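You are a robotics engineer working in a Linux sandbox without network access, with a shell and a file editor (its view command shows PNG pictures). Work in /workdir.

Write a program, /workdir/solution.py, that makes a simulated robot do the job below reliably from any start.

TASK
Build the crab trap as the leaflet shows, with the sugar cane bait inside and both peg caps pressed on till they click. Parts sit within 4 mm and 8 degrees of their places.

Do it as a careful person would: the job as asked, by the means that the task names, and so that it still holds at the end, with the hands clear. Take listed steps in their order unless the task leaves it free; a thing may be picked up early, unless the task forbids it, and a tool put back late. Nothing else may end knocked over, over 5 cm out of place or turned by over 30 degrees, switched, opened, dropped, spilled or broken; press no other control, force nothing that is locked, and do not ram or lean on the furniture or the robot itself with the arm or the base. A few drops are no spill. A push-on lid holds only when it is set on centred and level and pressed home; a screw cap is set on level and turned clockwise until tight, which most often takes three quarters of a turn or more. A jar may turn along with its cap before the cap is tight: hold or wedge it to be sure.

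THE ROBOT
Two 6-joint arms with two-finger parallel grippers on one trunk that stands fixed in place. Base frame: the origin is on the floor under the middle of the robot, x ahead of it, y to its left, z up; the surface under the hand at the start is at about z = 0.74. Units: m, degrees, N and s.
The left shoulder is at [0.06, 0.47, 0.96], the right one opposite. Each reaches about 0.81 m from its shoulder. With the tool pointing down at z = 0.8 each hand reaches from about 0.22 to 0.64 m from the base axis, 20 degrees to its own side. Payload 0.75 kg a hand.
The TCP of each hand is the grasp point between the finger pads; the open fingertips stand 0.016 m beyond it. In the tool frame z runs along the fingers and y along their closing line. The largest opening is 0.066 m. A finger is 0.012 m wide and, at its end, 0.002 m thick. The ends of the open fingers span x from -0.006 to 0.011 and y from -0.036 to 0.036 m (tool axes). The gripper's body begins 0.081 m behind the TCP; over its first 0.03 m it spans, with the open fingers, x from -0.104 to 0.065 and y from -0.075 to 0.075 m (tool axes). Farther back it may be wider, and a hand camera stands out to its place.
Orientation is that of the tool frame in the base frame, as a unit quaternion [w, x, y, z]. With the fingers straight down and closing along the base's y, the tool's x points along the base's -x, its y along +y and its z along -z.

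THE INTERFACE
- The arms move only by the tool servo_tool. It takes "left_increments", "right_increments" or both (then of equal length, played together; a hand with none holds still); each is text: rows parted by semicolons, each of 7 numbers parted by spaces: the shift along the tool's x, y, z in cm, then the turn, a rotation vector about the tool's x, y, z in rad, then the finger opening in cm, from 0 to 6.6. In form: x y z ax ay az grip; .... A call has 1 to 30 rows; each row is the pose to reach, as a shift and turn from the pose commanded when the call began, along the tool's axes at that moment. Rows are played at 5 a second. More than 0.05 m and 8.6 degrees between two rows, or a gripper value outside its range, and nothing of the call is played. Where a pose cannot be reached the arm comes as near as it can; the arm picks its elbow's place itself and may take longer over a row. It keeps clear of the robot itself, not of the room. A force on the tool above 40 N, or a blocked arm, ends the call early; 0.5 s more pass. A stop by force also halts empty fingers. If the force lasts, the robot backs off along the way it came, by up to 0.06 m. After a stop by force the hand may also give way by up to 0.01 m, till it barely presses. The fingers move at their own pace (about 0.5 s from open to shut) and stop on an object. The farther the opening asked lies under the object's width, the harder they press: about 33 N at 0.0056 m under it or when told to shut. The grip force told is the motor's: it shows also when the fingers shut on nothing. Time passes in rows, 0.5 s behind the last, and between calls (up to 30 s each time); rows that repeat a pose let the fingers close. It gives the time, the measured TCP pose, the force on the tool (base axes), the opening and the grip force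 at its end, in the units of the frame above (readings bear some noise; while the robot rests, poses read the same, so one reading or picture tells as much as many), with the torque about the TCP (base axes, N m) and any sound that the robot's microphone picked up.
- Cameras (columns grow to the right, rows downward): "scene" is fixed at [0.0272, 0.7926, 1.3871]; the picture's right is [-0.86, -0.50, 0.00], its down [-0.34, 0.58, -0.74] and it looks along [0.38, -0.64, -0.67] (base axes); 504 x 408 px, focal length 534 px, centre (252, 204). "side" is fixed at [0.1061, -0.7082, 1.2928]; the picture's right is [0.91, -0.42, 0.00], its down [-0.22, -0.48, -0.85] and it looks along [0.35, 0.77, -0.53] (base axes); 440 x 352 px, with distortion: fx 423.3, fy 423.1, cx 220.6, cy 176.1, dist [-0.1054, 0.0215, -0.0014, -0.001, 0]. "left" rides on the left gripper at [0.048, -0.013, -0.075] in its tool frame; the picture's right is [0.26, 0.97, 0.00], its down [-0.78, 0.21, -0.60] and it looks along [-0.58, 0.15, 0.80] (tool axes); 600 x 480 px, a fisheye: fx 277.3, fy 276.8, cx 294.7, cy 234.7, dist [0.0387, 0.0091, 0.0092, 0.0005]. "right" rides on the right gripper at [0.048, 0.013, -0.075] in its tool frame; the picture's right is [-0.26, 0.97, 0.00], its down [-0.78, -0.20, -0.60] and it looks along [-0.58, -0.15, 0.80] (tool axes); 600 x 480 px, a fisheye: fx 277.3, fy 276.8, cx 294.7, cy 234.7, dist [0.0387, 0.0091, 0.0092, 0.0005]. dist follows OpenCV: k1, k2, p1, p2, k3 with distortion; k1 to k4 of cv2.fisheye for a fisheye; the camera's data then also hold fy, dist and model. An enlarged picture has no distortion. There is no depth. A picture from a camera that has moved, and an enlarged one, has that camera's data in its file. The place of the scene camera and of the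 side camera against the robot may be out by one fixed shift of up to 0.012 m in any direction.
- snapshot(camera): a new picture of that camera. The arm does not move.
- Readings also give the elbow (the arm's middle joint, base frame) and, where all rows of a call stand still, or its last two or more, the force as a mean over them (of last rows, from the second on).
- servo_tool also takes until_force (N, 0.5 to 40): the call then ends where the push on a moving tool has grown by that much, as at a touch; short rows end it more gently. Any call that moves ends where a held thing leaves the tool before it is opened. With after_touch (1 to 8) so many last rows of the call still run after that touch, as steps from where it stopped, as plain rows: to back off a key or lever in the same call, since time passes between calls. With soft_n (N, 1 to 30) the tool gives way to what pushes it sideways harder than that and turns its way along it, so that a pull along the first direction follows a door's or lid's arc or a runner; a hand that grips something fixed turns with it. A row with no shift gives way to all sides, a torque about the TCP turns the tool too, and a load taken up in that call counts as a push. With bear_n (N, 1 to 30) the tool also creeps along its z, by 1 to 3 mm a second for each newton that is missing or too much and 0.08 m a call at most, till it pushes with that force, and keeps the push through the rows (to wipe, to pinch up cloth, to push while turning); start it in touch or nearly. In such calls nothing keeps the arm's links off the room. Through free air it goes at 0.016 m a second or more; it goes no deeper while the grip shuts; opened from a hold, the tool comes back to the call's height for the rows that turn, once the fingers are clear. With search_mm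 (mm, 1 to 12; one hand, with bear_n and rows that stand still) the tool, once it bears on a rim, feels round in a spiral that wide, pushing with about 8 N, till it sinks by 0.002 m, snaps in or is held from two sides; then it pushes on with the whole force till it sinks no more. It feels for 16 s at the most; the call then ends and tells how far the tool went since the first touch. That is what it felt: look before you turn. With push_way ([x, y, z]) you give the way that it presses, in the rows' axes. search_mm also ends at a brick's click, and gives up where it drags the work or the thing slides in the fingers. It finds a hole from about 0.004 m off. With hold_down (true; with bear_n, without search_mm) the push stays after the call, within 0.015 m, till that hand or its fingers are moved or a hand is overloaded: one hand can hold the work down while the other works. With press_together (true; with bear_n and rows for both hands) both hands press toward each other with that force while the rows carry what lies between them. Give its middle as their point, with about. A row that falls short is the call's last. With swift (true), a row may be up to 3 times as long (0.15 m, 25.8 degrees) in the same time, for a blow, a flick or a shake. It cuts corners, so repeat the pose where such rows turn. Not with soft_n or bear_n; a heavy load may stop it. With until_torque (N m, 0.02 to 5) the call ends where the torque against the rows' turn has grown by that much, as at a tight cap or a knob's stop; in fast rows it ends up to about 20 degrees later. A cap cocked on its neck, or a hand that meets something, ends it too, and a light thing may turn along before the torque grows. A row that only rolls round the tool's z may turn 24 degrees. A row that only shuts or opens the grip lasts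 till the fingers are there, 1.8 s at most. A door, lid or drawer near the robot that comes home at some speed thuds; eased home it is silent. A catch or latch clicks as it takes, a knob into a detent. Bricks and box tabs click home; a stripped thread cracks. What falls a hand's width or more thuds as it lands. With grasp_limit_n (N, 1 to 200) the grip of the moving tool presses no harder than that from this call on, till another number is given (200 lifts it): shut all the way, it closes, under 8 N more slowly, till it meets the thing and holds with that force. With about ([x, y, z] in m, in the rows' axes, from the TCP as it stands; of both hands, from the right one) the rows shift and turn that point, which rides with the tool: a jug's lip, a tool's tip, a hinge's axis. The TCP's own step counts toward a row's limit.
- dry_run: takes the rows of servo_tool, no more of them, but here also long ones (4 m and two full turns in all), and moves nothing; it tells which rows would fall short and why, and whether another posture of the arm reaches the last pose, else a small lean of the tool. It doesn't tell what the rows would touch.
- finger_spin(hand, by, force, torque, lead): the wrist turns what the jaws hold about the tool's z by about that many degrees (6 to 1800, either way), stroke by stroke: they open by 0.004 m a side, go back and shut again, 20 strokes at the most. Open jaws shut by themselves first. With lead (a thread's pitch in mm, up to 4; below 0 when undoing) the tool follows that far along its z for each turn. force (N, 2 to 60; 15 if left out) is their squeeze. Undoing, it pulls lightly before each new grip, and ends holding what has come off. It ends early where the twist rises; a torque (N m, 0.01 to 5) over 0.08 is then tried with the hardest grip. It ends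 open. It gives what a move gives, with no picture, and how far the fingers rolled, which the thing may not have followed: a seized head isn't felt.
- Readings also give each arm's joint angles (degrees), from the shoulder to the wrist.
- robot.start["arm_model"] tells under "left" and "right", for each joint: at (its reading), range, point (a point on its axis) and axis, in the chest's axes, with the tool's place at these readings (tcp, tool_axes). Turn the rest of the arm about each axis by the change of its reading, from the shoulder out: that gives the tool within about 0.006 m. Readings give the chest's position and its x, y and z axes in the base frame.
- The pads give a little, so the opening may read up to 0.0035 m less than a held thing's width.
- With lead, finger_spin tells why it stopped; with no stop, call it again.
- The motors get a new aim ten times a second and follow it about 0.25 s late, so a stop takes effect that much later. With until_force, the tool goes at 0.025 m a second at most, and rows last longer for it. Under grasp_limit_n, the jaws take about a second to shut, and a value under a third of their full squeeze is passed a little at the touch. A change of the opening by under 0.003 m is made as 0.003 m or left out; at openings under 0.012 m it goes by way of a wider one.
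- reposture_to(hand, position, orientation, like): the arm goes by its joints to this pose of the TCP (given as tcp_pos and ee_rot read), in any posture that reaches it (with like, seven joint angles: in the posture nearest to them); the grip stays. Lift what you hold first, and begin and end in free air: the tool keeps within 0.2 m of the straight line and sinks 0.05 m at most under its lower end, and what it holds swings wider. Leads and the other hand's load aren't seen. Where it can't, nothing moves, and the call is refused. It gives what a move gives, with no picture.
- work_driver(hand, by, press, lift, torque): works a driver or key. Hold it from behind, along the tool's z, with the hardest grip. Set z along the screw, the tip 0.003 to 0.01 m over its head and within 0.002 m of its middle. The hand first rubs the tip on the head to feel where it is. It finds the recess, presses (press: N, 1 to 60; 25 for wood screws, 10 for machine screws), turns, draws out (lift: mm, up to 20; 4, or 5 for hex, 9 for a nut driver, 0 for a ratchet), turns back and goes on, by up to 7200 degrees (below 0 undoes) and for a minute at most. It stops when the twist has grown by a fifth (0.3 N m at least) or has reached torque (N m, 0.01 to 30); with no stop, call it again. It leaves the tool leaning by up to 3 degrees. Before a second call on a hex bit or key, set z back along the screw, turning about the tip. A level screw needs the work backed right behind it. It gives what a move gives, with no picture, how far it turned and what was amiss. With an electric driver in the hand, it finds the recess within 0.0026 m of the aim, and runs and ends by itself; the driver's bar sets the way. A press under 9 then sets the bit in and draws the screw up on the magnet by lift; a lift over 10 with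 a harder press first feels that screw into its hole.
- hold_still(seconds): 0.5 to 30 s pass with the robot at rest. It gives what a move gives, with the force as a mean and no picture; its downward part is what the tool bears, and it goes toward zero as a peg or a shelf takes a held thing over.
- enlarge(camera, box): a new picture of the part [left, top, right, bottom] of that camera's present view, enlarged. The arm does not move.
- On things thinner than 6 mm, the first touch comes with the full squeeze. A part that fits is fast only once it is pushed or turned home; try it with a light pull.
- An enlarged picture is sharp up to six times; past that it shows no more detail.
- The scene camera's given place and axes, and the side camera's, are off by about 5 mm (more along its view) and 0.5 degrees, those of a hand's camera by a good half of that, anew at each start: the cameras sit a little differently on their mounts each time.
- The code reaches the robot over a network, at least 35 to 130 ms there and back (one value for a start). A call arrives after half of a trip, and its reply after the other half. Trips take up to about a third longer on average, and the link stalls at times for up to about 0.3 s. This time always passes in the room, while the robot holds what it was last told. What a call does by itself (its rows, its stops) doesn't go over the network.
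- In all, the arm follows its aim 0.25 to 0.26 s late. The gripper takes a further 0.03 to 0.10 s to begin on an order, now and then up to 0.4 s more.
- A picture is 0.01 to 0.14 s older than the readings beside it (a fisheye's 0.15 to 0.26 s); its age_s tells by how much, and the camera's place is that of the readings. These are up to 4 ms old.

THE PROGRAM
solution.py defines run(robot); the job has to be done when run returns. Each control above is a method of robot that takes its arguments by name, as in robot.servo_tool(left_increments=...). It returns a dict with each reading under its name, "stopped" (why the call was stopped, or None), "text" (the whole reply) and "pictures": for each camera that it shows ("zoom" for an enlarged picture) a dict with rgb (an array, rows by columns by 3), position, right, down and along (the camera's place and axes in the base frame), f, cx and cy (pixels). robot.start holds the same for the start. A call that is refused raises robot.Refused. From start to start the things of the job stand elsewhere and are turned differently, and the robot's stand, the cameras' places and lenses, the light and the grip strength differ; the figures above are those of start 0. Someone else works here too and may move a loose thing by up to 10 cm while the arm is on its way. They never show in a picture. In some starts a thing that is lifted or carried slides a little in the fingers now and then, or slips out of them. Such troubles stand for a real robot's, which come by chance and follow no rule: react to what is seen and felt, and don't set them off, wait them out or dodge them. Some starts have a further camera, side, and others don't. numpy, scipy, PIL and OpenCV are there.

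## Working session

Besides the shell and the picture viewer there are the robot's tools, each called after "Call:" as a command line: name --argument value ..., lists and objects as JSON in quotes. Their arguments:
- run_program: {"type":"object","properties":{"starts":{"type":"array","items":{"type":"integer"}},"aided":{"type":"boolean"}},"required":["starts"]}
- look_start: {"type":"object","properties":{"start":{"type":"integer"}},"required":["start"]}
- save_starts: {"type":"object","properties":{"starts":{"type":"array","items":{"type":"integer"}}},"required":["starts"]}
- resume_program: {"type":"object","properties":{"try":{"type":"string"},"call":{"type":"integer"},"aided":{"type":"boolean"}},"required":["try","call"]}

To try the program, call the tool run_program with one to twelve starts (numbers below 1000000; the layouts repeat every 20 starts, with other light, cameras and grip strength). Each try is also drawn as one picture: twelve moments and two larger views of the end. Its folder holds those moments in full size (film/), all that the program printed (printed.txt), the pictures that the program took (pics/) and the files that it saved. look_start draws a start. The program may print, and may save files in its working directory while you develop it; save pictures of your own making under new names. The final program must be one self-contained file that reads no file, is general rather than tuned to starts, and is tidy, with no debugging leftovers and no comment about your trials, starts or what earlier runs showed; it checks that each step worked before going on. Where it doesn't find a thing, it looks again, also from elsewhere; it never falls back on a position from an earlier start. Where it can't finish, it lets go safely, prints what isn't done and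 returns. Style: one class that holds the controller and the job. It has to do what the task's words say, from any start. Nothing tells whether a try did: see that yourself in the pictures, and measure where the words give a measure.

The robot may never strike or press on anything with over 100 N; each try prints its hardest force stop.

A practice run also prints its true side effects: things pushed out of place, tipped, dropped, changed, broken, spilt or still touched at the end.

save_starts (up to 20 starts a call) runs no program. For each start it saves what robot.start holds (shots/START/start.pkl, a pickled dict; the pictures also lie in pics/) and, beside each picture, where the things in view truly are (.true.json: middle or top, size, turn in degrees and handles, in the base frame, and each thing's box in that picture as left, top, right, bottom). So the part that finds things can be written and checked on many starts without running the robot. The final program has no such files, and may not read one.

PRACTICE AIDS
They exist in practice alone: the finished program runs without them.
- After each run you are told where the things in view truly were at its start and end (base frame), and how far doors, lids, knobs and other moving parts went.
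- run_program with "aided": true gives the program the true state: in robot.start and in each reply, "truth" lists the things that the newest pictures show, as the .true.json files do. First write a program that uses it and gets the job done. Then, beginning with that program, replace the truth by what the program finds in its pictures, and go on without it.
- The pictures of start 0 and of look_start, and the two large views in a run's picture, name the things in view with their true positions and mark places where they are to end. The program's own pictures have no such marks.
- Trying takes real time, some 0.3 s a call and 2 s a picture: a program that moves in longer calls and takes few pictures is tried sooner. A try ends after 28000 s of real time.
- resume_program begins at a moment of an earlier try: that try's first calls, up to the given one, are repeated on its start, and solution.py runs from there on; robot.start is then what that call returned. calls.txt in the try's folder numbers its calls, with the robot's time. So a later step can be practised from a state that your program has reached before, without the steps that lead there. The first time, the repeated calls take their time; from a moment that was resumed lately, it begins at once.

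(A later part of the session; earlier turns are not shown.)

```bash
cd /workdir; cat src/c_vision.py
```

```text
class Trouble(Exception):
    """Something did not go as it should; lost is a thing that has to be sought for that."""

    def __init__(self, message, lost=None):
        super().__init__(message)
        self.lost = lost


class Node(SimpleNamespace):
    """A pose in the tree of what is known; it equals only itself."""

    __eq__, __ne__, __hash__ = object.__eq__, object.__ne__, object.__hash__


class CrabTrapBuilder:
    """Sees the parts, moves the arms and builds the trap."""

    # Uncertainties, as three shifts and three turns.
    JOINT_DOUBT = (0.6, 0.8, 0.8, 1.8, 1.8, 3.0)
    SAG_DOUBT = (0.7, 0.7, 0.7, 0.15, 0.15, 0.15)
    MOUNT_DOUBT = (3.0, 3.0, 3.5, 0.3, 0.3, 0.3)
    SHAPE_DOUBT = (0.12, 0.12, 0.12, 0.06, 0.06, 0.06)
    TRAP_DOUBT = (0.8, 0.8, 0.8, 0.3, 0.3, 0.4)

    def __init__(self, robot):
        self.robot = robot
        self.random = np.random.default_rng(0)
        self.shapes = {kind: build_shape(**shape) for kind, shape in SHAPES.items()}
        self.covariance = np.zeros((0, 0))
        self.nodes, self.things, self.sounds, self.slid = [], [], [], False
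        self.hints, self.inspected = {}, []
        self.arms = [self.new_arm(hand) for hand in HANDS]
        self.read(robot.start)

    # ---- What is known: a tree of poses with one covariance ----

    def new_node(self, parent, pose, **fields):
        first = len(self.covariance)
        self.covariance = np.pad(self.covariance, (0, 6))
        node = Node(slot=slice(first, first + 6), parent=parent, pose=pose, **fields)
        self.nodes.append(node)
        return node

    def new_arm(self, hand):
        start = self.robot.start
        read, picture = self.read_pose(start, hand), start["pictures"][hand]
        camera = shift(*picture["position"] * 1000)
        camera[:3, :3] = Rotation.from_matrix(
            np.c_[picture["right"], picture["down"], picture["along"]]).as_matrix()
        arm = self.new_node(None, read, hand=hand, offsets=np.zeros(6), command=read,
                            anchored=False, q=joint_angles(hand, read), opening=66.0, held=None,
                            span=0.0, slide=np.zeros(6), cast=np.ones(3, np.float32), setbacks=[])
        arm.tool = self.new_node(arm, shift())
        arm.camera = self.new_node(arm.tool, inverse(read) @ camera)
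        self.covariance[arm.slot, arm.slot] = np.diag(np.radians(self.JOINT_DOUBT) ** 2)
        self.doubt(arm.tool, self.SAG_DOUBT)
        self.doubt(arm.camera, self.MOUNT_DOUBT)
        return arm

    def new_thing(self, kind, pose):
        thing = self.new_node(None, pose, kind=kind, shape=self.shapes[kind], fitted=False,
                              relays=0)
        self.things.append(thing)
        return thing

    def all(self, kind):
        return [thing for thing in self.things if thing.kind == kind]

    def group(self, thing):
        """A thing and the parts that ride on it."""
        return [thing] + [part for part in self.things if part.parent is thing]

    def trap(self):
        return [part for frame in self.all("frame") for part in self.group(frame)]

    @staticmethod
    def read_pose(reply, hand):
        pose = shift(*np.array(reply[hand + "_tcp_pos"]) * 1000)
        pose[:3, :3] = Rotation.from_quat(np.roll(reply[hand + "_ee_rot"], -1)).as_matrix()
        return pose

    def read(self, reply):
        """Takes in a reply's readings. An arm's sag is forgotten as its posture changes."""
        self.reply = reply
        self.sounds.append(str(reply.get("heard", "")))
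        for arm in self.arms:
            q = joint_angles(arm.hand, self.read_pose(reply, arm.hand))
            if np.isnan(q).any():
                side = -1 if arm.hand == "left" else 1
                q = np.delete(reply[arm.hand + "_joint angles"], 2) * (side, 1, 1, side, 1, side)
            keep = np.exp(-length(q - arm.q) / 60)
            self.doubt(arm.tool, np.sqrt(1 - keep ** 2) * np.array(self.SAG_DOUBT), keep)
            arm.tool.pose = twisted(shift(), keep * difference(arm.tool.pose, shift()))
            arm.q, arm.pose = q, tool_pose(arm.hand, q + arm.offsets)
            arm.width = reply[arm.hand + "_width"] * 1000

    def where(self, node):
        return shift() if node is None else self.where(node.parent) @ node.pose

    @staticmethod
    def spread(sigma, lever=(0, 0, 0)):
        """Covariance of a twist whose turns are about a point at -lever from its origin."""
        root = np.diag(np.r_[sigma[:3], np.radians(sigma[3:])])
        root[:3, 3:] = np.cross(root[3:, 3:], lever).T
        return root @ root.T

    def doubt(self, node, sigma, keep=1.0, pivot=None):
        """Makes a pose less certain, in its parent's axes; keep scales what was known."""
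        self.covariance[node.slot] *= keep
        self.covariance[:, node.slot] *= keep
        lever = np.zeros(3) if pivot is None else node.pose[:3, 3] - pivot
        self.covariance[node.slot, node.slot] += self.spread(sigma, lever)

    def attach(self, thing, parent, pose, sigma, pivot=None):
        thing.parent, thing.pose = parent, pose
        self.doubt(thing, sigma, 0.0, pivot)

    def sensitivity(self, node, point):
        """How a point that rides on a node shifts and turns with each unknown."""
        result = np.zeros((6, len(self.covariance)))
        while node is not None:
            if hasattr(node, "offsets"):
                result[:, node.slot] = jacobian(node.hand, node.q + node.offsets, point)
            else:
                axes = self.where(node.parent)[:3, :3].T
                result[:, node.slot] = np.block([
                    [axes, 0 * axes], [np.cross(axes, point - self.where(node)[:3, 3]), axes]]).T
            node = node.parent
        return result

    def learn(self, link, fit):
        """Kalman update by a fit; link tells how the fitted pose depends on the unknowns."""
        gain = self.covariance @ link.T
        change = gain @ fit.pull
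        self.covariance -= gain @ fit.weight @ gain.T
        self.covariance = (self.covariance + self.covariance.T) / 2
        for node in self.nodes:
            if hasattr(node, "offsets"):
                node.offsets += np.degrees(change[node.slot])
                node.pose = tool_pose(node.hand, node.q + node.offsets)
            else:
                node.pose = twisted(node.pose, change[node.slot])

    # ---- Seeing ----

    def view(self, arm, picture=None):
        """A picture of the hand's camera, evenly exposed, with the fingers masked."""
        picture = picture or self.robot.snapshot(camera=arm.hand)["pictures"][arm.hand]
        view = SimpleNamespace(
            arm=arm, edges={}, lens=np.r_[picture["dist"][::-1], 1],
            focal=np.array([picture["f"], picture["fy"]]),
            centre=np.array([picture["cx"], picture["cy"]]) - 0.5)
        image = cv2.GaussianBlur(picture["rgb"].astype(np.float32), (0, 0), 0.7) / arm.cast
        view.clear = self.clear_pixels(view, image.shape[:2])
        view.image = image * float(np.clip(95 / np.median(image[view.clear]), 0.8, 2.0))
        view.paints = paint_map(view)
        return view

    def clear_pixels(self, view, size):
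        """The pixels that show the room, not the fingers or the lens's dark rim."""
        rows, columns = np.indices(size)
        mask = (np.hypot(columns - view.centre[0], rows - view.centre[1]) > 315) | (rows > 440)
        mask = np.pad(mask[1:-1, 1:-1], 1, constant_values=True).astype(np.uint8)
        for piece, side in itertools.product(FINGER_PIECES, (1, -1)):
            points = apply(inverse(view.arm.camera.pose),
                           np.add(piece, (0, view.arm.width / 2, 0)) * (1, side, 1))
            ahead = points[points[:, 2] >= 1]
            cuts = [ahead + (point - ahead) * (ahead[:, 2:] - 1) / (ahead[:, 2:] - point[2])
                    for point in points[points[:, 2] < 1]]
            points = np.vstack([ahead] + cuts)
            order = cv2.convexHull(np.float32(points[:, :2] / points[:, 2:]), returnPoints=False)
            hull = unit(points[order.ravel()])
            rim = np.linspace(hull, np.roll(hull, -1, 0), 8, axis=1).reshape(-1, 3)
            cv2.fillPoly(mask, [np.round(project(view, rim)).astype(np.int32)], 1)
        return cv2.dilate(mask, np.ones((7, 7), np.uint8)) == 0

    def pixels(self, view, points):
        return project(view, apply(inverse(self.where(view.arm.camera)), points))

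    def in_sight(self, view, thing, points, moved):
        """Indices of a thing's points that nothing else hides; moved holds poses on trial."""
        camera = self.where(view.arm.camera)
        seen = np.flatnonzero(pixel_values(view.clear, self.pixels(view, points))
                              & ~hidden(PLATFORM, points, camera[:3, 3]))
        for other in self.things:
            if other is not thing and len(seen):
                back = inverse(moved[other] if other in moved else self.where(other))
                local, eye = apply(back, points[seen]), apply(back, camera[:3, 3])
                aside = length(np.cross(unit(local - eye), other.shape.middle - eye))
                if aside.min() < length(other.shape.size) / 2:
                    seen = seen[~hidden(other.shape, local, eye)]
        return seen

    def outline(self, view, group, pose):
        """Visible edge points, about three pixels apart, and their directions.

        The group is a thing at this pose followed by the parts that ride on it.
        """
        if group[0].kind == "fingers":
            return apply(pose, group[0].edges[:, :3]), group[0].edges[:, 3:] @ pose[:3, :3].T
        moved = {group[0]: pose, **{part: pose @ part.pose for part in group[1:]}}
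        found = []
        for part, place in moved.items():
            eye = apply(inverse(place), self.where(view.arm.camera)[:3, 3])
            edges = silhouette(part.shape, eye)
            sight = edges[:, :3] - eye
            across = length(np.cross(unit(sight), edges[:, 3:6]))
            spacing = 2 * view.focal[0] * across / length(sight)
            edges = edges[np.arange(len(edges)) * 0.618034 % 1 < spacing / 3]
            edges = edges[~hidden(part.shape, edges[:, :3], eye)]
            points = apply(place, rounded(edges, part.shape.bevel, eye))
            seen = self.in_sight(view, part, points, moved)
            found.append(np.c_[points, edges[:, 3:6] @ place[:3, :3].T][seen])
        return np.split(np.vstack(found), 2, axis=1)

    def painted_points(self, view, group, pose):
        """Points of a thing at which its colours should show, and these colours."""
        if group[0].kind == "fingers":
            return np.zeros((0, 3)), np.zeros(0, int)
        inner = apply(pose, group[0].shape.inner)
        seen = self.in_sight(view, group[0], inner, {part: pose @ part.pose for part in group[1:]})
        return inner[seen], group[0].shape.coats[seen]

    def linearise(self, view, points, directions, origin):
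        """Pixels and normals of edge points, and how a twist moves them along the normals."""
        back = inverse(self.where(view.arm.camera))
        local = apply(back, points)
        pixels = project(view, local)
        slopes = np.stack([project(view, local + 0.01 * axis) - pixels
                           for axis in back[:3, :3].T], axis=1) / 0.01
        normals = unit(np.einsum("nij,ni->nj", slopes, directions))[:, ::-1] * (-1, 1)
        push = np.einsum("nij,nj->ni", slopes, normals)
        return pixels, normals, np.c_[push, np.cross(points - origin, push)]

    def search(self, view, group, pose, prior):
        """The pose within the prior whose edges and colour best match the picture."""
        points, directions = self.outline(view, group, pose)
        if len(points) < 10:
            return pose
        some = self.random.permutation(len(points))[:110]
        points, origin = points[some], pose[:3, 3]
        _, normals, slopes = self.linearise(view, points, directions[some], origin)
        values, vectors = np.linalg.eigh(prior)
        root = vectors * np.sqrt(np.maximum(values, 0))
        motion = (slopes @ root).T @ (slopes @ root) / len(points)
        reach = np.sqrt(np.trace(motion))
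        if reach < 1.3:
            return pose
        bins = np.round(np.arctan2(normals[:, 1], normals[:, 0]) / np.pi * 8).astype(int) % 8
        inner, coats = (values[:40] for values in self.painted_points(view, group, pose))
        points = np.vstack([points, inner])
        back = inverse(self.where(view.arm.camera))
        blurs = [blur for blur in (5.0, 2.5) if reach > 1.6 * blur] + [1.2, 1.2]
        samples = 1.3 * self.random.standard_normal((int(min(2000, 200 * reach)), 6))
        for blur in blurs:
            twists = samples @ root.T
            turns = back[:3, :3] @ Rotation.from_rotvec(twists[:, 3:]).as_matrix()
            local = ((points - origin) @ np.swapaxes(turns, 1, 2)
                     + apply(back, origin + twists[:, :3])[:, None])
            pixels = project(view, local.astype(np.float32))
            score = pixel_values(edge_map(view, blur), pixels[:, :len(bins)], bins).mean(1)
            score = score * np.sqrt(blur)
            if len(inner):
                score += 0.25 * pixel_values(view.paints, pixels[:, len(bins):], coats).mean(1)
            best = samples[np.argsort(0.002 * (samples ** 2).sum(1) - score)[:25]]
            jitter = np.linalg.cholesky(inverse(2 * np.eye(6) + 3 * motion / blur ** 2))
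            samples = np.vstack([best, np.repeat(best, 20, 0)
                                 + self.random.standard_normal((500, 6)) @ jitter.T])
        return twisted(pose, root @ best[0])

    def fit(self, view, group, start, prior, guess=None):
        """Fits a group's edges to the picture; None where too little of it is in sight."""
        prior = prior + self.spread(self.TRAP_DOUBT if len(group) > 1 else self.SHAPE_DOUBT)
        pose = self.search(view, group, start, prior) if guess is None else guess
        for widths in ((2.0, 1.4), (1.0, 0.8, 0.8)):
            points, directions = self.outline(view, group, pose)
            if len(points) < 10:
                return None
            points, directions = apply(inverse(pose), points), directions @ pose[:3, :3]
            for width in widths:
                pixels, normals, slopes = self.linearise(
                    view, apply(pose, points), directions @ pose[:3, :3].T, pose[:3, 3])
                offsets, support = edge_offsets(view, pixels, normals, width)
                weighted = slopes.T * support * 0.5 / width ** 2
                information = weighted @ slopes
                blend = inverse(np.eye(6) + information @ prior)
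                pull = blend @ weighted @ (offsets + slopes @ difference(pose, start))
                pose = twisted(start, prior @ pull)
        inner, coats = self.painted_points(view, group, pose)
        colours = pixel_values(view.paints, self.pixels(view, inner), coats)
        return SimpleNamespace(
            pose=pose, pull=pull, weight=blend @ information, surprise=pull @ prior @ pull,
            count=len(points), edges=support.mean(), shown=len(inner),
            colour=colours.mean() if len(inner) > 3 else 1.0)

    def link(self, view, thing):
        """How the thing's pose against the camera depends on the unknowns."""
        origin = self.where(thing)[:3, 3]
        return self.sensitivity(thing, origin) - self.sensitivity(view.arm.camera, origin)

    def slack(self, thing):
        """Covariance of a shift that a thing may have made unnoticed."""
        if thing.fitted:
            return self.spread((1, 1, 1.5, 1, 2.5, 1))
        if thing.parent:
            return self.spread((5, 0.1, 8, 0.3, 7, 0.3), thing.pose[:3, 3] - PAD)
        return self.spread((6, 6, 0, 0, 0, 4))

    def track(self, view, group, thorough=False):
        """Refines a group's pose by a picture: True, False where it isn't there, None if unseen."""
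        thing = group[0]
        link, pose = self.link(view, thing), self.where(thing)
        prior = link @ self.covariance @ link.T
        fit = self.fit(view, group, pose, prior)
        self.note("fit", view, group, fit)
        if fit is None:
            return None
        if thorough and (fit.edges < 0.68 or fit.surprise > 15):
            own = link[:, thing.slot]
            wider = self.fit(view, group, pose, prior + own @ self.slack(thing) @ own.T)
            self.note("wider", view, group, wider)
            needed = max(0.55, fit.edges + self.convincing(fit) * (0.02 + 0.9 / np.sqrt(fit.count)))
            if wider and self.convincing(wider) and wider.edges > needed:
                self.covariance[thing.slot, thing.slot] += self.slack(thing)
                fit = wider
        if self.convincing(fit):
            self.learn(link, fit)
            return True
        return False if fit.count > 20 or fit.shown > 0.7 * len(thing.shape.inner) else None

    @staticmethod
    def convincing(fit):
        return fit.edges > 0.5 and fit.colour > 0.1 and fit.surprise < 40

    def calibrate_mount(self, view):
        """Finds the camera's place on the hand and its colour cast by the grey fingers."""
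        arm = view.arm
        first, last = FINGER_EDGES[:, :3], FINGER_EDGES[:, 3:]
        points = np.linspace(first, last, 16)[1:-1].reshape(-1, 3) + (0, arm.width / 2, 0)
        edges = np.c_[points, np.tile(unit(last - first), (14, 1))]
        fingers = SimpleNamespace(kind="fingers", edges=np.vstack([edges, edges * (1, -1, 1, 1, -1, 1)]))
        bare = SimpleNamespace(**{**vars(view), "edges": {}, "clear": np.ones_like(view.clear)})
        tool = self.where(arm.tool)
        link = self.sensitivity(arm.tool, tool[:3, 3]) - self.sensitivity(arm.camera, tool[:3, 3])
        fit = self.fit(bare, [fingers], tool, link @ self.covariance @ link.T)
        self.note("fit", view, [fingers], fit)
        if self.convincing(fit):
            self.learn(link, fit)
        grey = view.image[5:400, 90:-90][~self.clear_pixels(view, view.clear.shape)[5:400, 90:-90]]
        grey = grey[grey.sum(1) < np.percentile(grey.sum(1), 60)] + 1
        arm.cast = np.clip(np.median(grey / grey[:, 1:2], axis=0), 0.7, 1.4) ** 0.6

    def note(self, *what):
        pass
```

```bash
cd /workdir; cat src/d_find.py src/e_motion.py
```

```text
    # ---- Finding ----

    def heights(self, things):
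        """A map of the bench in the tray's axes: how high a part would stand at each place.

        Where there is no standing, off the bench or on another part, it is very high.
        """
        tray, corner = self.all("tray")[0].pose, BENCH[::2]
        heights = np.zeros((np.diff(BENCH)[::-2] / MAP_CELL).astype(int), np.float32)
        blocks = [(tray, box, 999) for box in NEIGHBOURS] + [(shift(), PLATFORM.boxes[0], 999)]
        blocks += [(self.where(thing), box, box[5] if thing.kind in STANDS else 999)
                   for thing in things for box in thing.shape.bounds]
        for pose, box, height in sorted(blocks, key=lambda block: block[2]):
            cells = (apply(inverse(tray) @ pose, corners(box))[:, :2] - corner) / MAP_CELL
            cv2.fillConvexPoly(heights, cv2.convexHull(np.round(cells).astype(np.int32)), height)
        heights[[0, -1]] = heights[:, [0, -1]] = 999
        return heights

    def on_map(self, values, points):
        """A map's values under these points."""
        local = apply(inverse(self.all("tray")[0].pose), points)
        return pixel_values(values, (local[..., :2] - BENCH[::2]) / MAP_CELL)

    @staticmethod
    def stances(thing):
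        """The ways that a thing can stand or lie on a spot."""
        spins = range(0, 360, 5)
        if thing.kind in STANDS:
            spins = range(-120, -59, 5)
        elif thing.kind in SMALL:
            spins = (0,) if thing.kind in ROUND else range(0, 180, 15)
        found = list(turn("z", spins))
        if thing.kind in SMALL:
            found += list(turn("z", range(0, 360, 15)) @ thing.shape.lying)
        return np.array(found)

    def places(self, view, thing):
        """Poses in which a thing could be, where the picture shows its colour."""
        kind, shape = thing.kind, thing.shape
        holders = self.all("rack" if kind in PLATES else "tray")
        if kind in PLATES or kind == "stick":
            slots = itertools.product(range(-80, 81, 4), RACK_SLOTS) if kind in PLATES else [(0, 0)]
            poses = level(holders[0].pose, TABLE) @ np.array([shift(*slot) for slot in slots])
        else:
            step = 4.0 if min(shape.size[:2]) < 30 else 8.0
            spots = np.mgrid[180:700:step, -600:700:step, TABLE:TABLE + 1].reshape(3, -1).T
            pixels = self.pixels(view, spots + (0, 0, 45 if kind == "rack" else 12))
            colours = pixel_values(view.paints, pixels)[:, np.unique(shape.coats)]
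            spots, stances = spots[colours.max(1) > 0.5], self.stances(thing)
            poses = np.tile(stances, (len(spots), 1, 1))
            poses[:, :3, 3] += np.repeat(spots, len(stances), axis=0)
        return poses

    def grounded(self, thing, poses):
        """Those poses that are clear of other parts, raised onto the stand under them."""
        if thing.kind == "tray":
            return poses
        reach = np.maximum(thing.shape.size / 2 - 7, 0) * (thing.kind != "stick")
        foot = thing.shape.middle + np.linspace((-1, 0, 0), (1, 0, 0), 25) * reach
        heights = self.heights(other for other in self.things
                               if other is not thing and not other.parent)
        heights[:int(OVERHANG / MAP_CELL) + 3] = 999
        under = self.on_map(heights, apply(poses, foot)).max(1)
        poses[:, 2, 3] += under
        return poses[under < (19 if thing.kind == "lever" else 11)]

    def colouring(self, view, shape, poses, count):
        """How well a shape's colours show inside it, and not round it, at each pose."""
        local = (inverse(self.where(view.arm.camera)) @ poses).astype(np.float32)
        inside, outside = (project(view, apply(local, points[:count]))
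                           for points in (shape.inner, shape.outer))
        return (pixel_values(view.paints, inside, shape.coats[:count]).mean(1)
                - 0.5 * pixel_values(view.paints, outside, shape.paint).mean(1))

    def likely_places(self, view, thing, within):
        """The few poses whose colours match best, no two of them alike."""
        shape, poses = thing.shape, self.places(view, thing)
        if within:
            away = apply(poses, shape.middle) - apply(self.where(thing), shape.middle)
            poses = poses[length(away[:, :2]) < within]
        near = length(poses[:, :3, 3] - self.where(view.arm.camera)[:3, 3]) < 560
        poses = self.grounded(thing, poses[near])
        for count, keep in ((12, 4000), (70, 600)):
            score = self.colouring(view, shape, poses, count)
            poses = poses[np.argsort(-score)[:min(keep, (score > 0.15).sum())]]
        marks = apply(poses, corners(np.c_[-shape.size, shape.size] / 2) + shape.middle)
        left, found = np.ones(len(poses), bool), []
        while left.any() and len(found) < 8:
            found.append(left.argmax())
            left &= length(marks - marks[found[-1]]).max(1) > 10 + 0.06 * length(shape.size)
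        return [*poses[found], *poses[~lies(poses)][:2]]

    def whole(self, thing, fit):
        """Whether enough of a thing is in sight to tell how it stands."""
        return fit.shown > (0.55 if len(self.group(thing)) < 3 else 0.25) * len(thing.shape.inner)

    def merit(self, view, thing, fit):
        return fit.edges + 0.3 * self.colouring(view, thing.shape, fit.pose[None], 70)[0]

    def other_stances(self, view, thing, place):
        """Poses that could be mistaken for this one."""
        middle = apply(place, thing.shape.middle)
        if thing.kind in ("frame", "roof", "lever"):
            return [shift(*middle) @ turn("z", 180) @ shift(*-middle) @ place]
        sight = middle - self.where(view.arm.camera)[:3, 3]
        if thing.kind not in SMALL or length(sight) > 330:
            return []
        poses = self.stances(thing)[::2]
        rise = TABLE + apply(poses, thing.shape.middle)[:, 2] - middle[2]
        poses[:, :3, 3] += (middle + np.outer(rise, sight / sight[2])) * (1, 1, 0) + (0, 0, TABLE)
        return self.grounded(thing, poses)

    def spot(self, view, thing, within=None):
        """The best fit of a thing in the picture, anywhere or near its last place, or None.

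        From afar a small part is rather taken to stand than to lie. A fit that is not quite
        good enough is a hint where to look more closely, and counts for more when seen again.
        """
        fits = []

        def weigh(poses, spin_doubt):
            for pose in poses:
                link = self.sensitivity(view.arm.camera, pose[:3, 3])
                prior = link @ self.covariance @ link.T + self.spread((3, 3, 0, 0, 0, spin_doubt))
                fit = self.fit(view, self.group(thing), pose, prior)
                if fit and self.convincing(fit) and self.whole(thing, fit):
                    fit.merit = self.merit(view, thing, fit) - lies(pose) * 2 / fit.count
                    spin = turn("z", np.degrees(difference(fit.pose, pose)[5]))
                    fit.place = shift(*fit.pose[:2, 3]) @ spin @ shift(*-pose[:2, 3]) @ pose
                    fits.append(fit)
            fits.sort(key=lambda fit: -fit.merit)

        weigh(self.likely_places(view, thing, within), 4)
        if not fits:
            return None
        weigh(self.other_stances(view, thing, fits[0].place), 8)
        self.note("spot", view, thing, fits)
        middle = apply(fits[0].place, thing.shape.middle)
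        again = any(length(middle - point) < 15 for point in self.inspected)
        margin = fits[0].merit + 0.07 * again - 0.7 - 0.85 / np.sqrt(fits[0].count)
        if margin > 0:
            self.hints.pop(thing.kind, None)
            return fits[0]
        if margin > -0.18 and not within:
            self.hints[thing.kind] = middle
        return None

    def adopt(self, view, thing, found):
        """Forgets where a thing was and takes it to be where it was spotted."""
        spins = turn("z", ALIKE[thing.kind])
        if lies(found.place):
            spins = np.array([shift(), thing.shape.reversed if thing.kind == "bait" else shift()])
        spin = spins[((found.place @ spins) * thing.pose)[:, :3, :3].sum((1, 2)).argmax()]
        self.attach(thing, None, found.place @ spin, (50, 50, 0.05, 0.02, 0.02, 15))
        link = self.link(view, thing)
        prior = link @ self.covariance @ link.T
        fit = self.fit(view, self.group(thing), thing.pose, prior, found.pose @ spin)
        if fit:
            self.learn(link, fit)

    def review(self, view, thing):
        """Spots a loose thing afresh, and tells whether that gave a better pose for it."""
        link = self.link(view, thing)
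        kept = self.fit(view, self.group(thing), thing.pose, link @ self.covariance @ link.T)
        if kept is None or not self.whole(thing, kept):
            return False
        sound = self.convincing(kept)
        found = self.spot(view, thing, 35 if sound else 130)
        if not found or sound and found.merit < self.merit(view, thing, kept) + 0.025:
            return False
        self.note("review", thing.kind, difference(found.place, thing.pose), found.merit)
        self.adopt(view, thing, found)
        return True

    def shows_hole(self, view, thing):
        """Whether the picture shows a hole in what is taken to be a round part's top."""
        pose, top = self.where(thing), thing.shape.size[2]
        sight = unit(self.where(view.arm.camera)[:3, 3] - apply(pose, (0, 0, top)))
        points = np.vstack([circle(0, 0, radius, top, 12)[0] for radius in (1.2, 7.5)])
        pixels = self.pixels(view, apply(pose, points))
        if sight @ pose[:3, 2] < 0.5 or not pixel_values(view.clear, pixels).all():
            return False
        middle, ring = np.median(pixel_values(view.image, pixels).sum(1).reshape(2, -1), axis=1)
        self.note("hole", middle, ring)
        return middle < 0.65 * ring

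    def missing(self):
        """The kinds of the things that are yet to be found."""
        return [kind for i, kind in enumerate(KIT) if KIT[:i].count(kind) >= len(self.all(kind))]

    def discover(self, view):
        """Seeks in a picture all that is missing."""
        for kind in self.missing():
            if kind != "tray" and not self.all("rack" if kind in PLATES else "tray"):
                continue
            shape = self.shapes["stocked rack" if kind == "rack" else kind]
            found = self.spot(view, Node(kind=kind, shape=shape))
            if found:
                thing = self.new_thing(kind, found.place)
                thing.shape = shape
                self.adopt(view, thing, found)
                thing.shape = self.shapes[kind]

    def look(self, arm, *sought):
        """Takes a picture and refines every thing in it; tells of the sought ones what it found."""
        return self.study(self.view(arm), sought)

    def study(self, view, sought=(), afresh=()):
        """Tracks all things, and spots afresh those that are amiss and those asked for."""
        trap, found = self.trap(), {}
        if len(trap) > 1:
            found[trap[0]] = self.track(view, trap, trap[0] in sought)
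        for thing in sorted(self.things, key=lambda thing: -length(thing.shape.size)):
            found.setdefault(thing, self.track(view, [thing], thing in sought and thing not in found))
        for thing, seen in found.items():
            loose = not thing.parent and thing.kind not in STANDS
            if loose and (seen is False or thing in afresh) and self.review(view, thing):
                found[thing] = True
        self.note("look", view)
        return [found[thing] for thing in sought]

    def lookout(self, point, distance, tilt, spin=0):
        """Yields a picture of a point from about this distance and direction, if within reach."""
        table = np.array(list(itertools.product(
            range(-30, 21, 10), range(-60, 61, 15), (1.2, 1.0, 0.85, 0.7))))
        poses = turn("z", spin + table[:, 1]) @ turn("y", -tilt - table[:, 0]) @ DOWN
        sight = CAMERA + np.outer(distance * table[:, 2], (-0.15, 0, 0.99))
        poses[:, :3, 3] = point - np.einsum("nij,nj->ni", poses[:, :3, :3], sight)
        blind = hidden(PLATFORM, apply(poses, CAMERA), np.array([point[0] - 18, point[1], TABLE]))
        costs = (((table - (0, 0, 1)) / (10, 25, 0.15)) ** 2).sum(1) + 50 * blind + np.array([
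            self.strain(arm, poses, 0) + 15 * bool(arm.held)
            + self.crowding(clearance(poses, self.balls(arm), self.obstacles(arm.held)) - 25)
            for arm in self.arms])
        if np.isfinite(costs.min()):
            which, best = np.unravel_index(costs.argmin(), costs.shape)
            arm = self.arms[which]
            with contextlib.suppress(Trouble):
                self.make_way(arm)
                self.travel(arm, poses[best], None if arm.held else 66)
            yield self.view(arm)

    def tour(self, lost=None):
        """Pictures of the bench from one place after another, first of where a thing was."""
        self.hints, self.inspected = {}, []
        if lost:
            point = apply(self.where(lost), lost.shape.middle)
            for distance, tilt in ((330, 8), (400, 25)):
                yield from self.lookout((*point[:2], TABLE), distance, tilt)
        for number, (x, y, distance, tilt) in enumerate(LOOKOUTS):
            while self.hints and (lost or number > 2):
                kind, point = self.hints.popitem()
                if sum(length(point - other) < 30 for other in self.inspected) < 2:
                    self.inspected.append(point)
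                    yield from self.lookout(point, 220 + 0.6 * length(self.shapes[kind].size),
                                            *self.random.uniform((0, -40), (20, 40)))
            tray = self.all("tray")[0].pose if self.all("tray") else FIRST_GLANCE
            yield from self.lookout(apply(tray, (x, y, 0)), distance, tilt)

    def survey(self):
        """Looks along the bench until every part is found."""
        for _ in range(2):
            for number, view in enumerate(self.tour()):
                known = list(self.things)
                for thing, seen in zip(known, self.study(view, known, known)):
                    if seen is False and thing.kind in SMALL:
                        self.things.remove(thing)
                self.discover(view)
                self.note("survey", view)
                if number >= 2 and not self.missing():
                    return
        raise Trouble("not found: " + ", ".join(self.missing()))

    def seek(self, thing):
        """Looks for a thing that was not where it was thought to be."""
        for view in self.tour(thing):
            if self.study(view, [thing], [thing])[0] and thing.kind not in SMALL:
                return
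            found = self.spot(view, thing)
            if found:
                return self.adopt(view, thing, found)
        raise Trouble(f"the {thing.kind} is nowhere to be seen", thing)

    # ---- Moving ----

    @staticmethod
    def commanded(arm, q):
        """The pose to command for these true joint angles, given the joints' sag and friction."""
        frames = joint_frames(arm.hand, q)
        elbow, hand = (apply(inverse(frames[0]), point)[0]
                       for point in (frames[2][:3, 3], apply(frames[5], (0, 0, 80))))
        sag = np.array([0, 0.00195 * hand + 0.0012 * elbow, 0.00195 * (hand - elbow), 0, 0, 0])
        friction = (0.29, 0.22, 0.2, 0.14, 0.15, 0.3) + 0.42 * abs(sag)
        return tool_pose(arm.hand, q - arm.offsets - sag + friction * arm.slide)

    def anchor(self, arm):
        """Holds the tool where it is, in free air, by a command whose pose is known."""
        if not arm.anchored:
            arm.command = self.commanded(arm, arm.q + arm.offsets)
            rotation = np.roll(Rotation.from_matrix(arm.command[:3, :3]).as_quat(), 1)
            try:
                self.read(self.robot.reposture_to(
                    hand=arm.hand, position=(arm.command[:3, 3] / 1000).tolist(),
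                    orientation=rotation.tolist()))
                arm.anchored = True
            except self.robot.Refused:
                arm.command = tool_pose(arm.hand, arm.q)

    def send(self, arm, commands, opening=None):
        """Plays commanded poses, at most 30; tells why they were not all reached, if so."""
        arm.opening = arm.opening if opening is None else float(np.clip(opening, 0, 66))
        rows = []
        for step in inverse(arm.command) @ np.array(commands):
            row = np.r_[difference(step, shift()) * (0.1, 0.1, 0.1, 1, 1, 1), arm.opening / 10]
            rows.append(" ".join(f"{value:.5f}" for value in row))
        reply = self.robot.servo_tool(**{arm.hand + "_increments": "; ".join(rows)})
        self.read(reply)
        short = next((reply[key] for key in reply if "out of reach" in key), None)
        arm.command = commands[-1]
        if reply["stopped"]:
            arm.command, arm.anchored = tool_pose(arm.hand, arm.q), False
        elif short:
            arm.command, arm.anchored = self.commanded(arm, arm.q + arm.offsets), False
        return reply["stopped"] or short

    def follow(self, arm, path, opening=None, rest=0):
        """Leads the joints along true joint angles, a row each, against their friction."""
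        commands, last = [arm.command], arm.q + arm.offsets
        for q in path:
            push = np.clip((q - last) / 0.12, -1, 1)
            arm.slide, last = push + (1 - abs(push)) * 0.7 * arm.slide, q
            goal = self.commanded(arm, q)
            step = difference(goal, commands[-1])
            parts = int(max(length(step[:3]) / 48, length(step[3:]) / 0.146)) + 1
            commands += list(between(commands[-1], goal, parts + 1)[1:])
        commands = commands[1:] + commands[-1:] * rest
        for first in range(0, len(commands), 30):
            stopped = self.send(arm, commands[first:first + 30], opening)
            if stopped:
                raise self.setback(arm, f"the {arm.hand} arm was stopped: {stopped}")

    def setback(self, arm, message, lost=None):
        """A trouble with an arm's present pose, which plans will avoid from now on."""
        arm.setbacks.append(self.where(arm.tool))
        arm.anchored = False
        return Trouble(message, lost)

    @staticmethod
    def paced(arm, path, pace):
        """A dense joint path cut into rows of at most pace mm, the last ones shorter."""
        poses = tool_pose(arm.hand, path)
        turns = Rotation.from_matrix(poses[1:, :3, :3] @ np.swapaxes(poses[:-1, :3, :3], 1, 2))
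        rows = np.maximum(length(np.diff(poses[:, :3, 3], axis=0)) / pace, turns.magnitude() / 0.13)
        rows = np.r_[0, np.cumsum(rows + 1e-9)]
        ease = min(1.0, rows[-1] / 3)
        marks = np.linspace(0, rows[-1] - ease, int(rows[-1] - ease) + 2)[1:]
        marks = np.r_[marks, rows[-1] - ease / 3, rows[-1]] if ease > 0.5 else np.r_[rows[-1]]
        return np.stack([np.interp(marks, rows, angles) for angles in path.T], axis=1)

    def angles(self, arm, poses):
        """True joint angles that bring the tool to these poses."""
        q = joint_angles(arm.hand, poses @ inverse(arm.tool.pose))
        if np.isnan(q).any():
            raise Trouble(f"the {arm.hand} arm does not reach there")
        return q

    def glide(self, arm, goal, pace=15.0, opening=None, rest=0):
        """Moves the tool straight to a pose."""
        path = self.angles(arm, between(self.where(arm.tool), goal, 12))
        self.follow(arm, self.paced(arm, path, pace), opening, rest)

    def settle(self, arm, goal, across=1.5, height=2.0, tries=4):
        """Corrects the tool's place until it is near enough to a pose."""
        for _ in range(tries):
            error = difference(goal, self.where(arm.tool))
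            if length(error[:2]) < across and abs(error[2]) < height:
                return
            self.follow(arm, [self.angles(arm, goal)])
        if length(difference(goal, self.where(arm.tool))[:3]) > 3:
            arm.anchored = False

    def grip(self, arm, opening, rest=1):
        self.send(arm, [arm.command] * (1 + rest), opening)

    def surroundings(self):
        """The robot's stand, the table and what else must be kept off."""
        found = [(shift(), np.vstack([PLATFORM.boxes + PLATFORM_GUARD, TABLE_BOX]))]
        for tray in self.all("tray"):
            found.append((tray.pose, np.array(NEIGHBOURS)))
            for (y0, z0), (y1, z1), x0, x1 in LEAFLETS:
                slope = turn("x", np.degrees(np.arctan2(z1 - z0, y1 - y0)))
                found.append((tray.pose @ shift(0, y0, z0) @ slope,
                              np.array([(x0, x1, 0, np.hypot(y1 - y0, z1 - z0), -3, 3)])))
        return found

    def solids(self, things):
        return [(self.where(thing), thing.shape.bounds) for thing in things]

    def obstacles(self, *without):
        return self.surroundings() + self.solids(t for t in self.things if t not in without)

    @staticmethod
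    def raised(arm, pose, height, back):
        """Joint angles with the tool at this height, drawn back at least so far to the shoulder."""
        inward = unit((SHOULDERS[arm.hand] - pose[:3, 3]) * (1, 1, 0))
        lifted = [shift(*inward[:2] * pull, max(0, height - pose[2, 3])) @ pose
                  for pull in range(back, 200, 10)]
        q = joint_angles(arm.hand, np.array(lifted))
        return q[np.argmax(q[:, 2] > 24)]

    @staticmethod
    def balls(arm, opening=0):
        """The hand and its load as balls in tool axes."""
        balls = hand_balls(max(arm.width, opening))
        if arm.held:
            load = arm.held.shape.balls
            balls = np.vstack([balls, np.c_[apply(arm.held.pose, load[:, :3]), load[:, 3]]])
        return balls

    def free_way(self, arm, goal, balls):
        """Joint angles at the corners of a way to a pose that keeps the balls off everything."""
        start, first, last = self.where(arm.tool), arm.q + arm.offsets, self.angles(arm, goal)
        obstacles = self.obstacles(arm.held)
        ends = clearance(np.array([start, goal]), balls, obstacles)

        def shortfall(bends):
            count = 48 // (len(bends) - 1)
            path = np.vstack([np.linspace(a, b, count) for a, b in zip(bends, bends[1:])])
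            poses = tool_pose(arm.hand, path)
            gone = np.r_[0, np.cumsum(length(np.diff(poses[:, :3, 3], axis=0)))]
            wanted = np.minimum(*(np.minimum(28, gap + 0.2 * np.maximum(way - 25, 0))
                                  for gap, way in zip(ends, (gone, gone[-1] - gone))))
            return np.maximum(wanted - clearance(poses, balls, obstacles), 0)

        options = [np.array([first, last])]
        for out, back, lift in itertools.product((0, 70), (0, 70), range(40, 241, 40)):
            height = min(start[2, 3], goal[2, 3]) + lift
            options.append(np.array([first, self.raised(arm, start, height, out),
                                     self.raised(arm, goal, height, back), last]))
        best, least = None, np.full(1, np.inf)
        for attempt in range(500):
            if attempt < len(options):
                bends = options[attempt]
            else:
                bends = np.linspace(first, last, 4) if len(best) == 2 else best.copy()
                bends = bends if len(bends) == 5 else np.insert(bends, 2, bends[1:3].mean(0), 0)
                bends[self.random.integers(1, 4)] += self.random.normal(
                    0, self.random.choice((0.3, 1, 2)) * np.array((4, 4, 6, 6, 8, 10)))
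                if not reachable(bends[1:-1] + (0, 0, 5, 0, 0, 0)).all():
                    continue
            lack = least if np.isnan(bends).any() else shortfall(bends)
            if length(lack) + lack.max() < length(least) + least.max():
                best, least = bends, lack
            if least.max() < 3:
                break
        self.note("travel", arm, attempt, least.max(), ends)
        if least.max() > 15:
            arm.setbacks.append(goal)
            raise Trouble(f"the {arm.hand} arm has no free way")
        return best

    def travel(self, arm, goal, opening=None, rest=2):
        """Takes the tool to a pose by a way that keeps it and its load off everything."""
        self.anchor(arm)
        bends = self.free_way(arm, goal, self.balls(arm, opening or 0))
        legs = [self.paced(arm, np.linspace(a, b, 14), 34.0) for a, b in zip(bends, bends[1:])]
        self.follow(arm, np.vstack(legs), opening, rest)

    def make_way(self, arm):
        """Parks every arm but this one at its own side."""
        for other in self.arms:
            park = shift(*SHOULDERS[other.hand] + (230, 0, 120)) @ DOWN
            if other is not arm and length(difference(park, self.where(other.tool))[:3]) > 60:
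                self.travel(other, park, rest=0)
```

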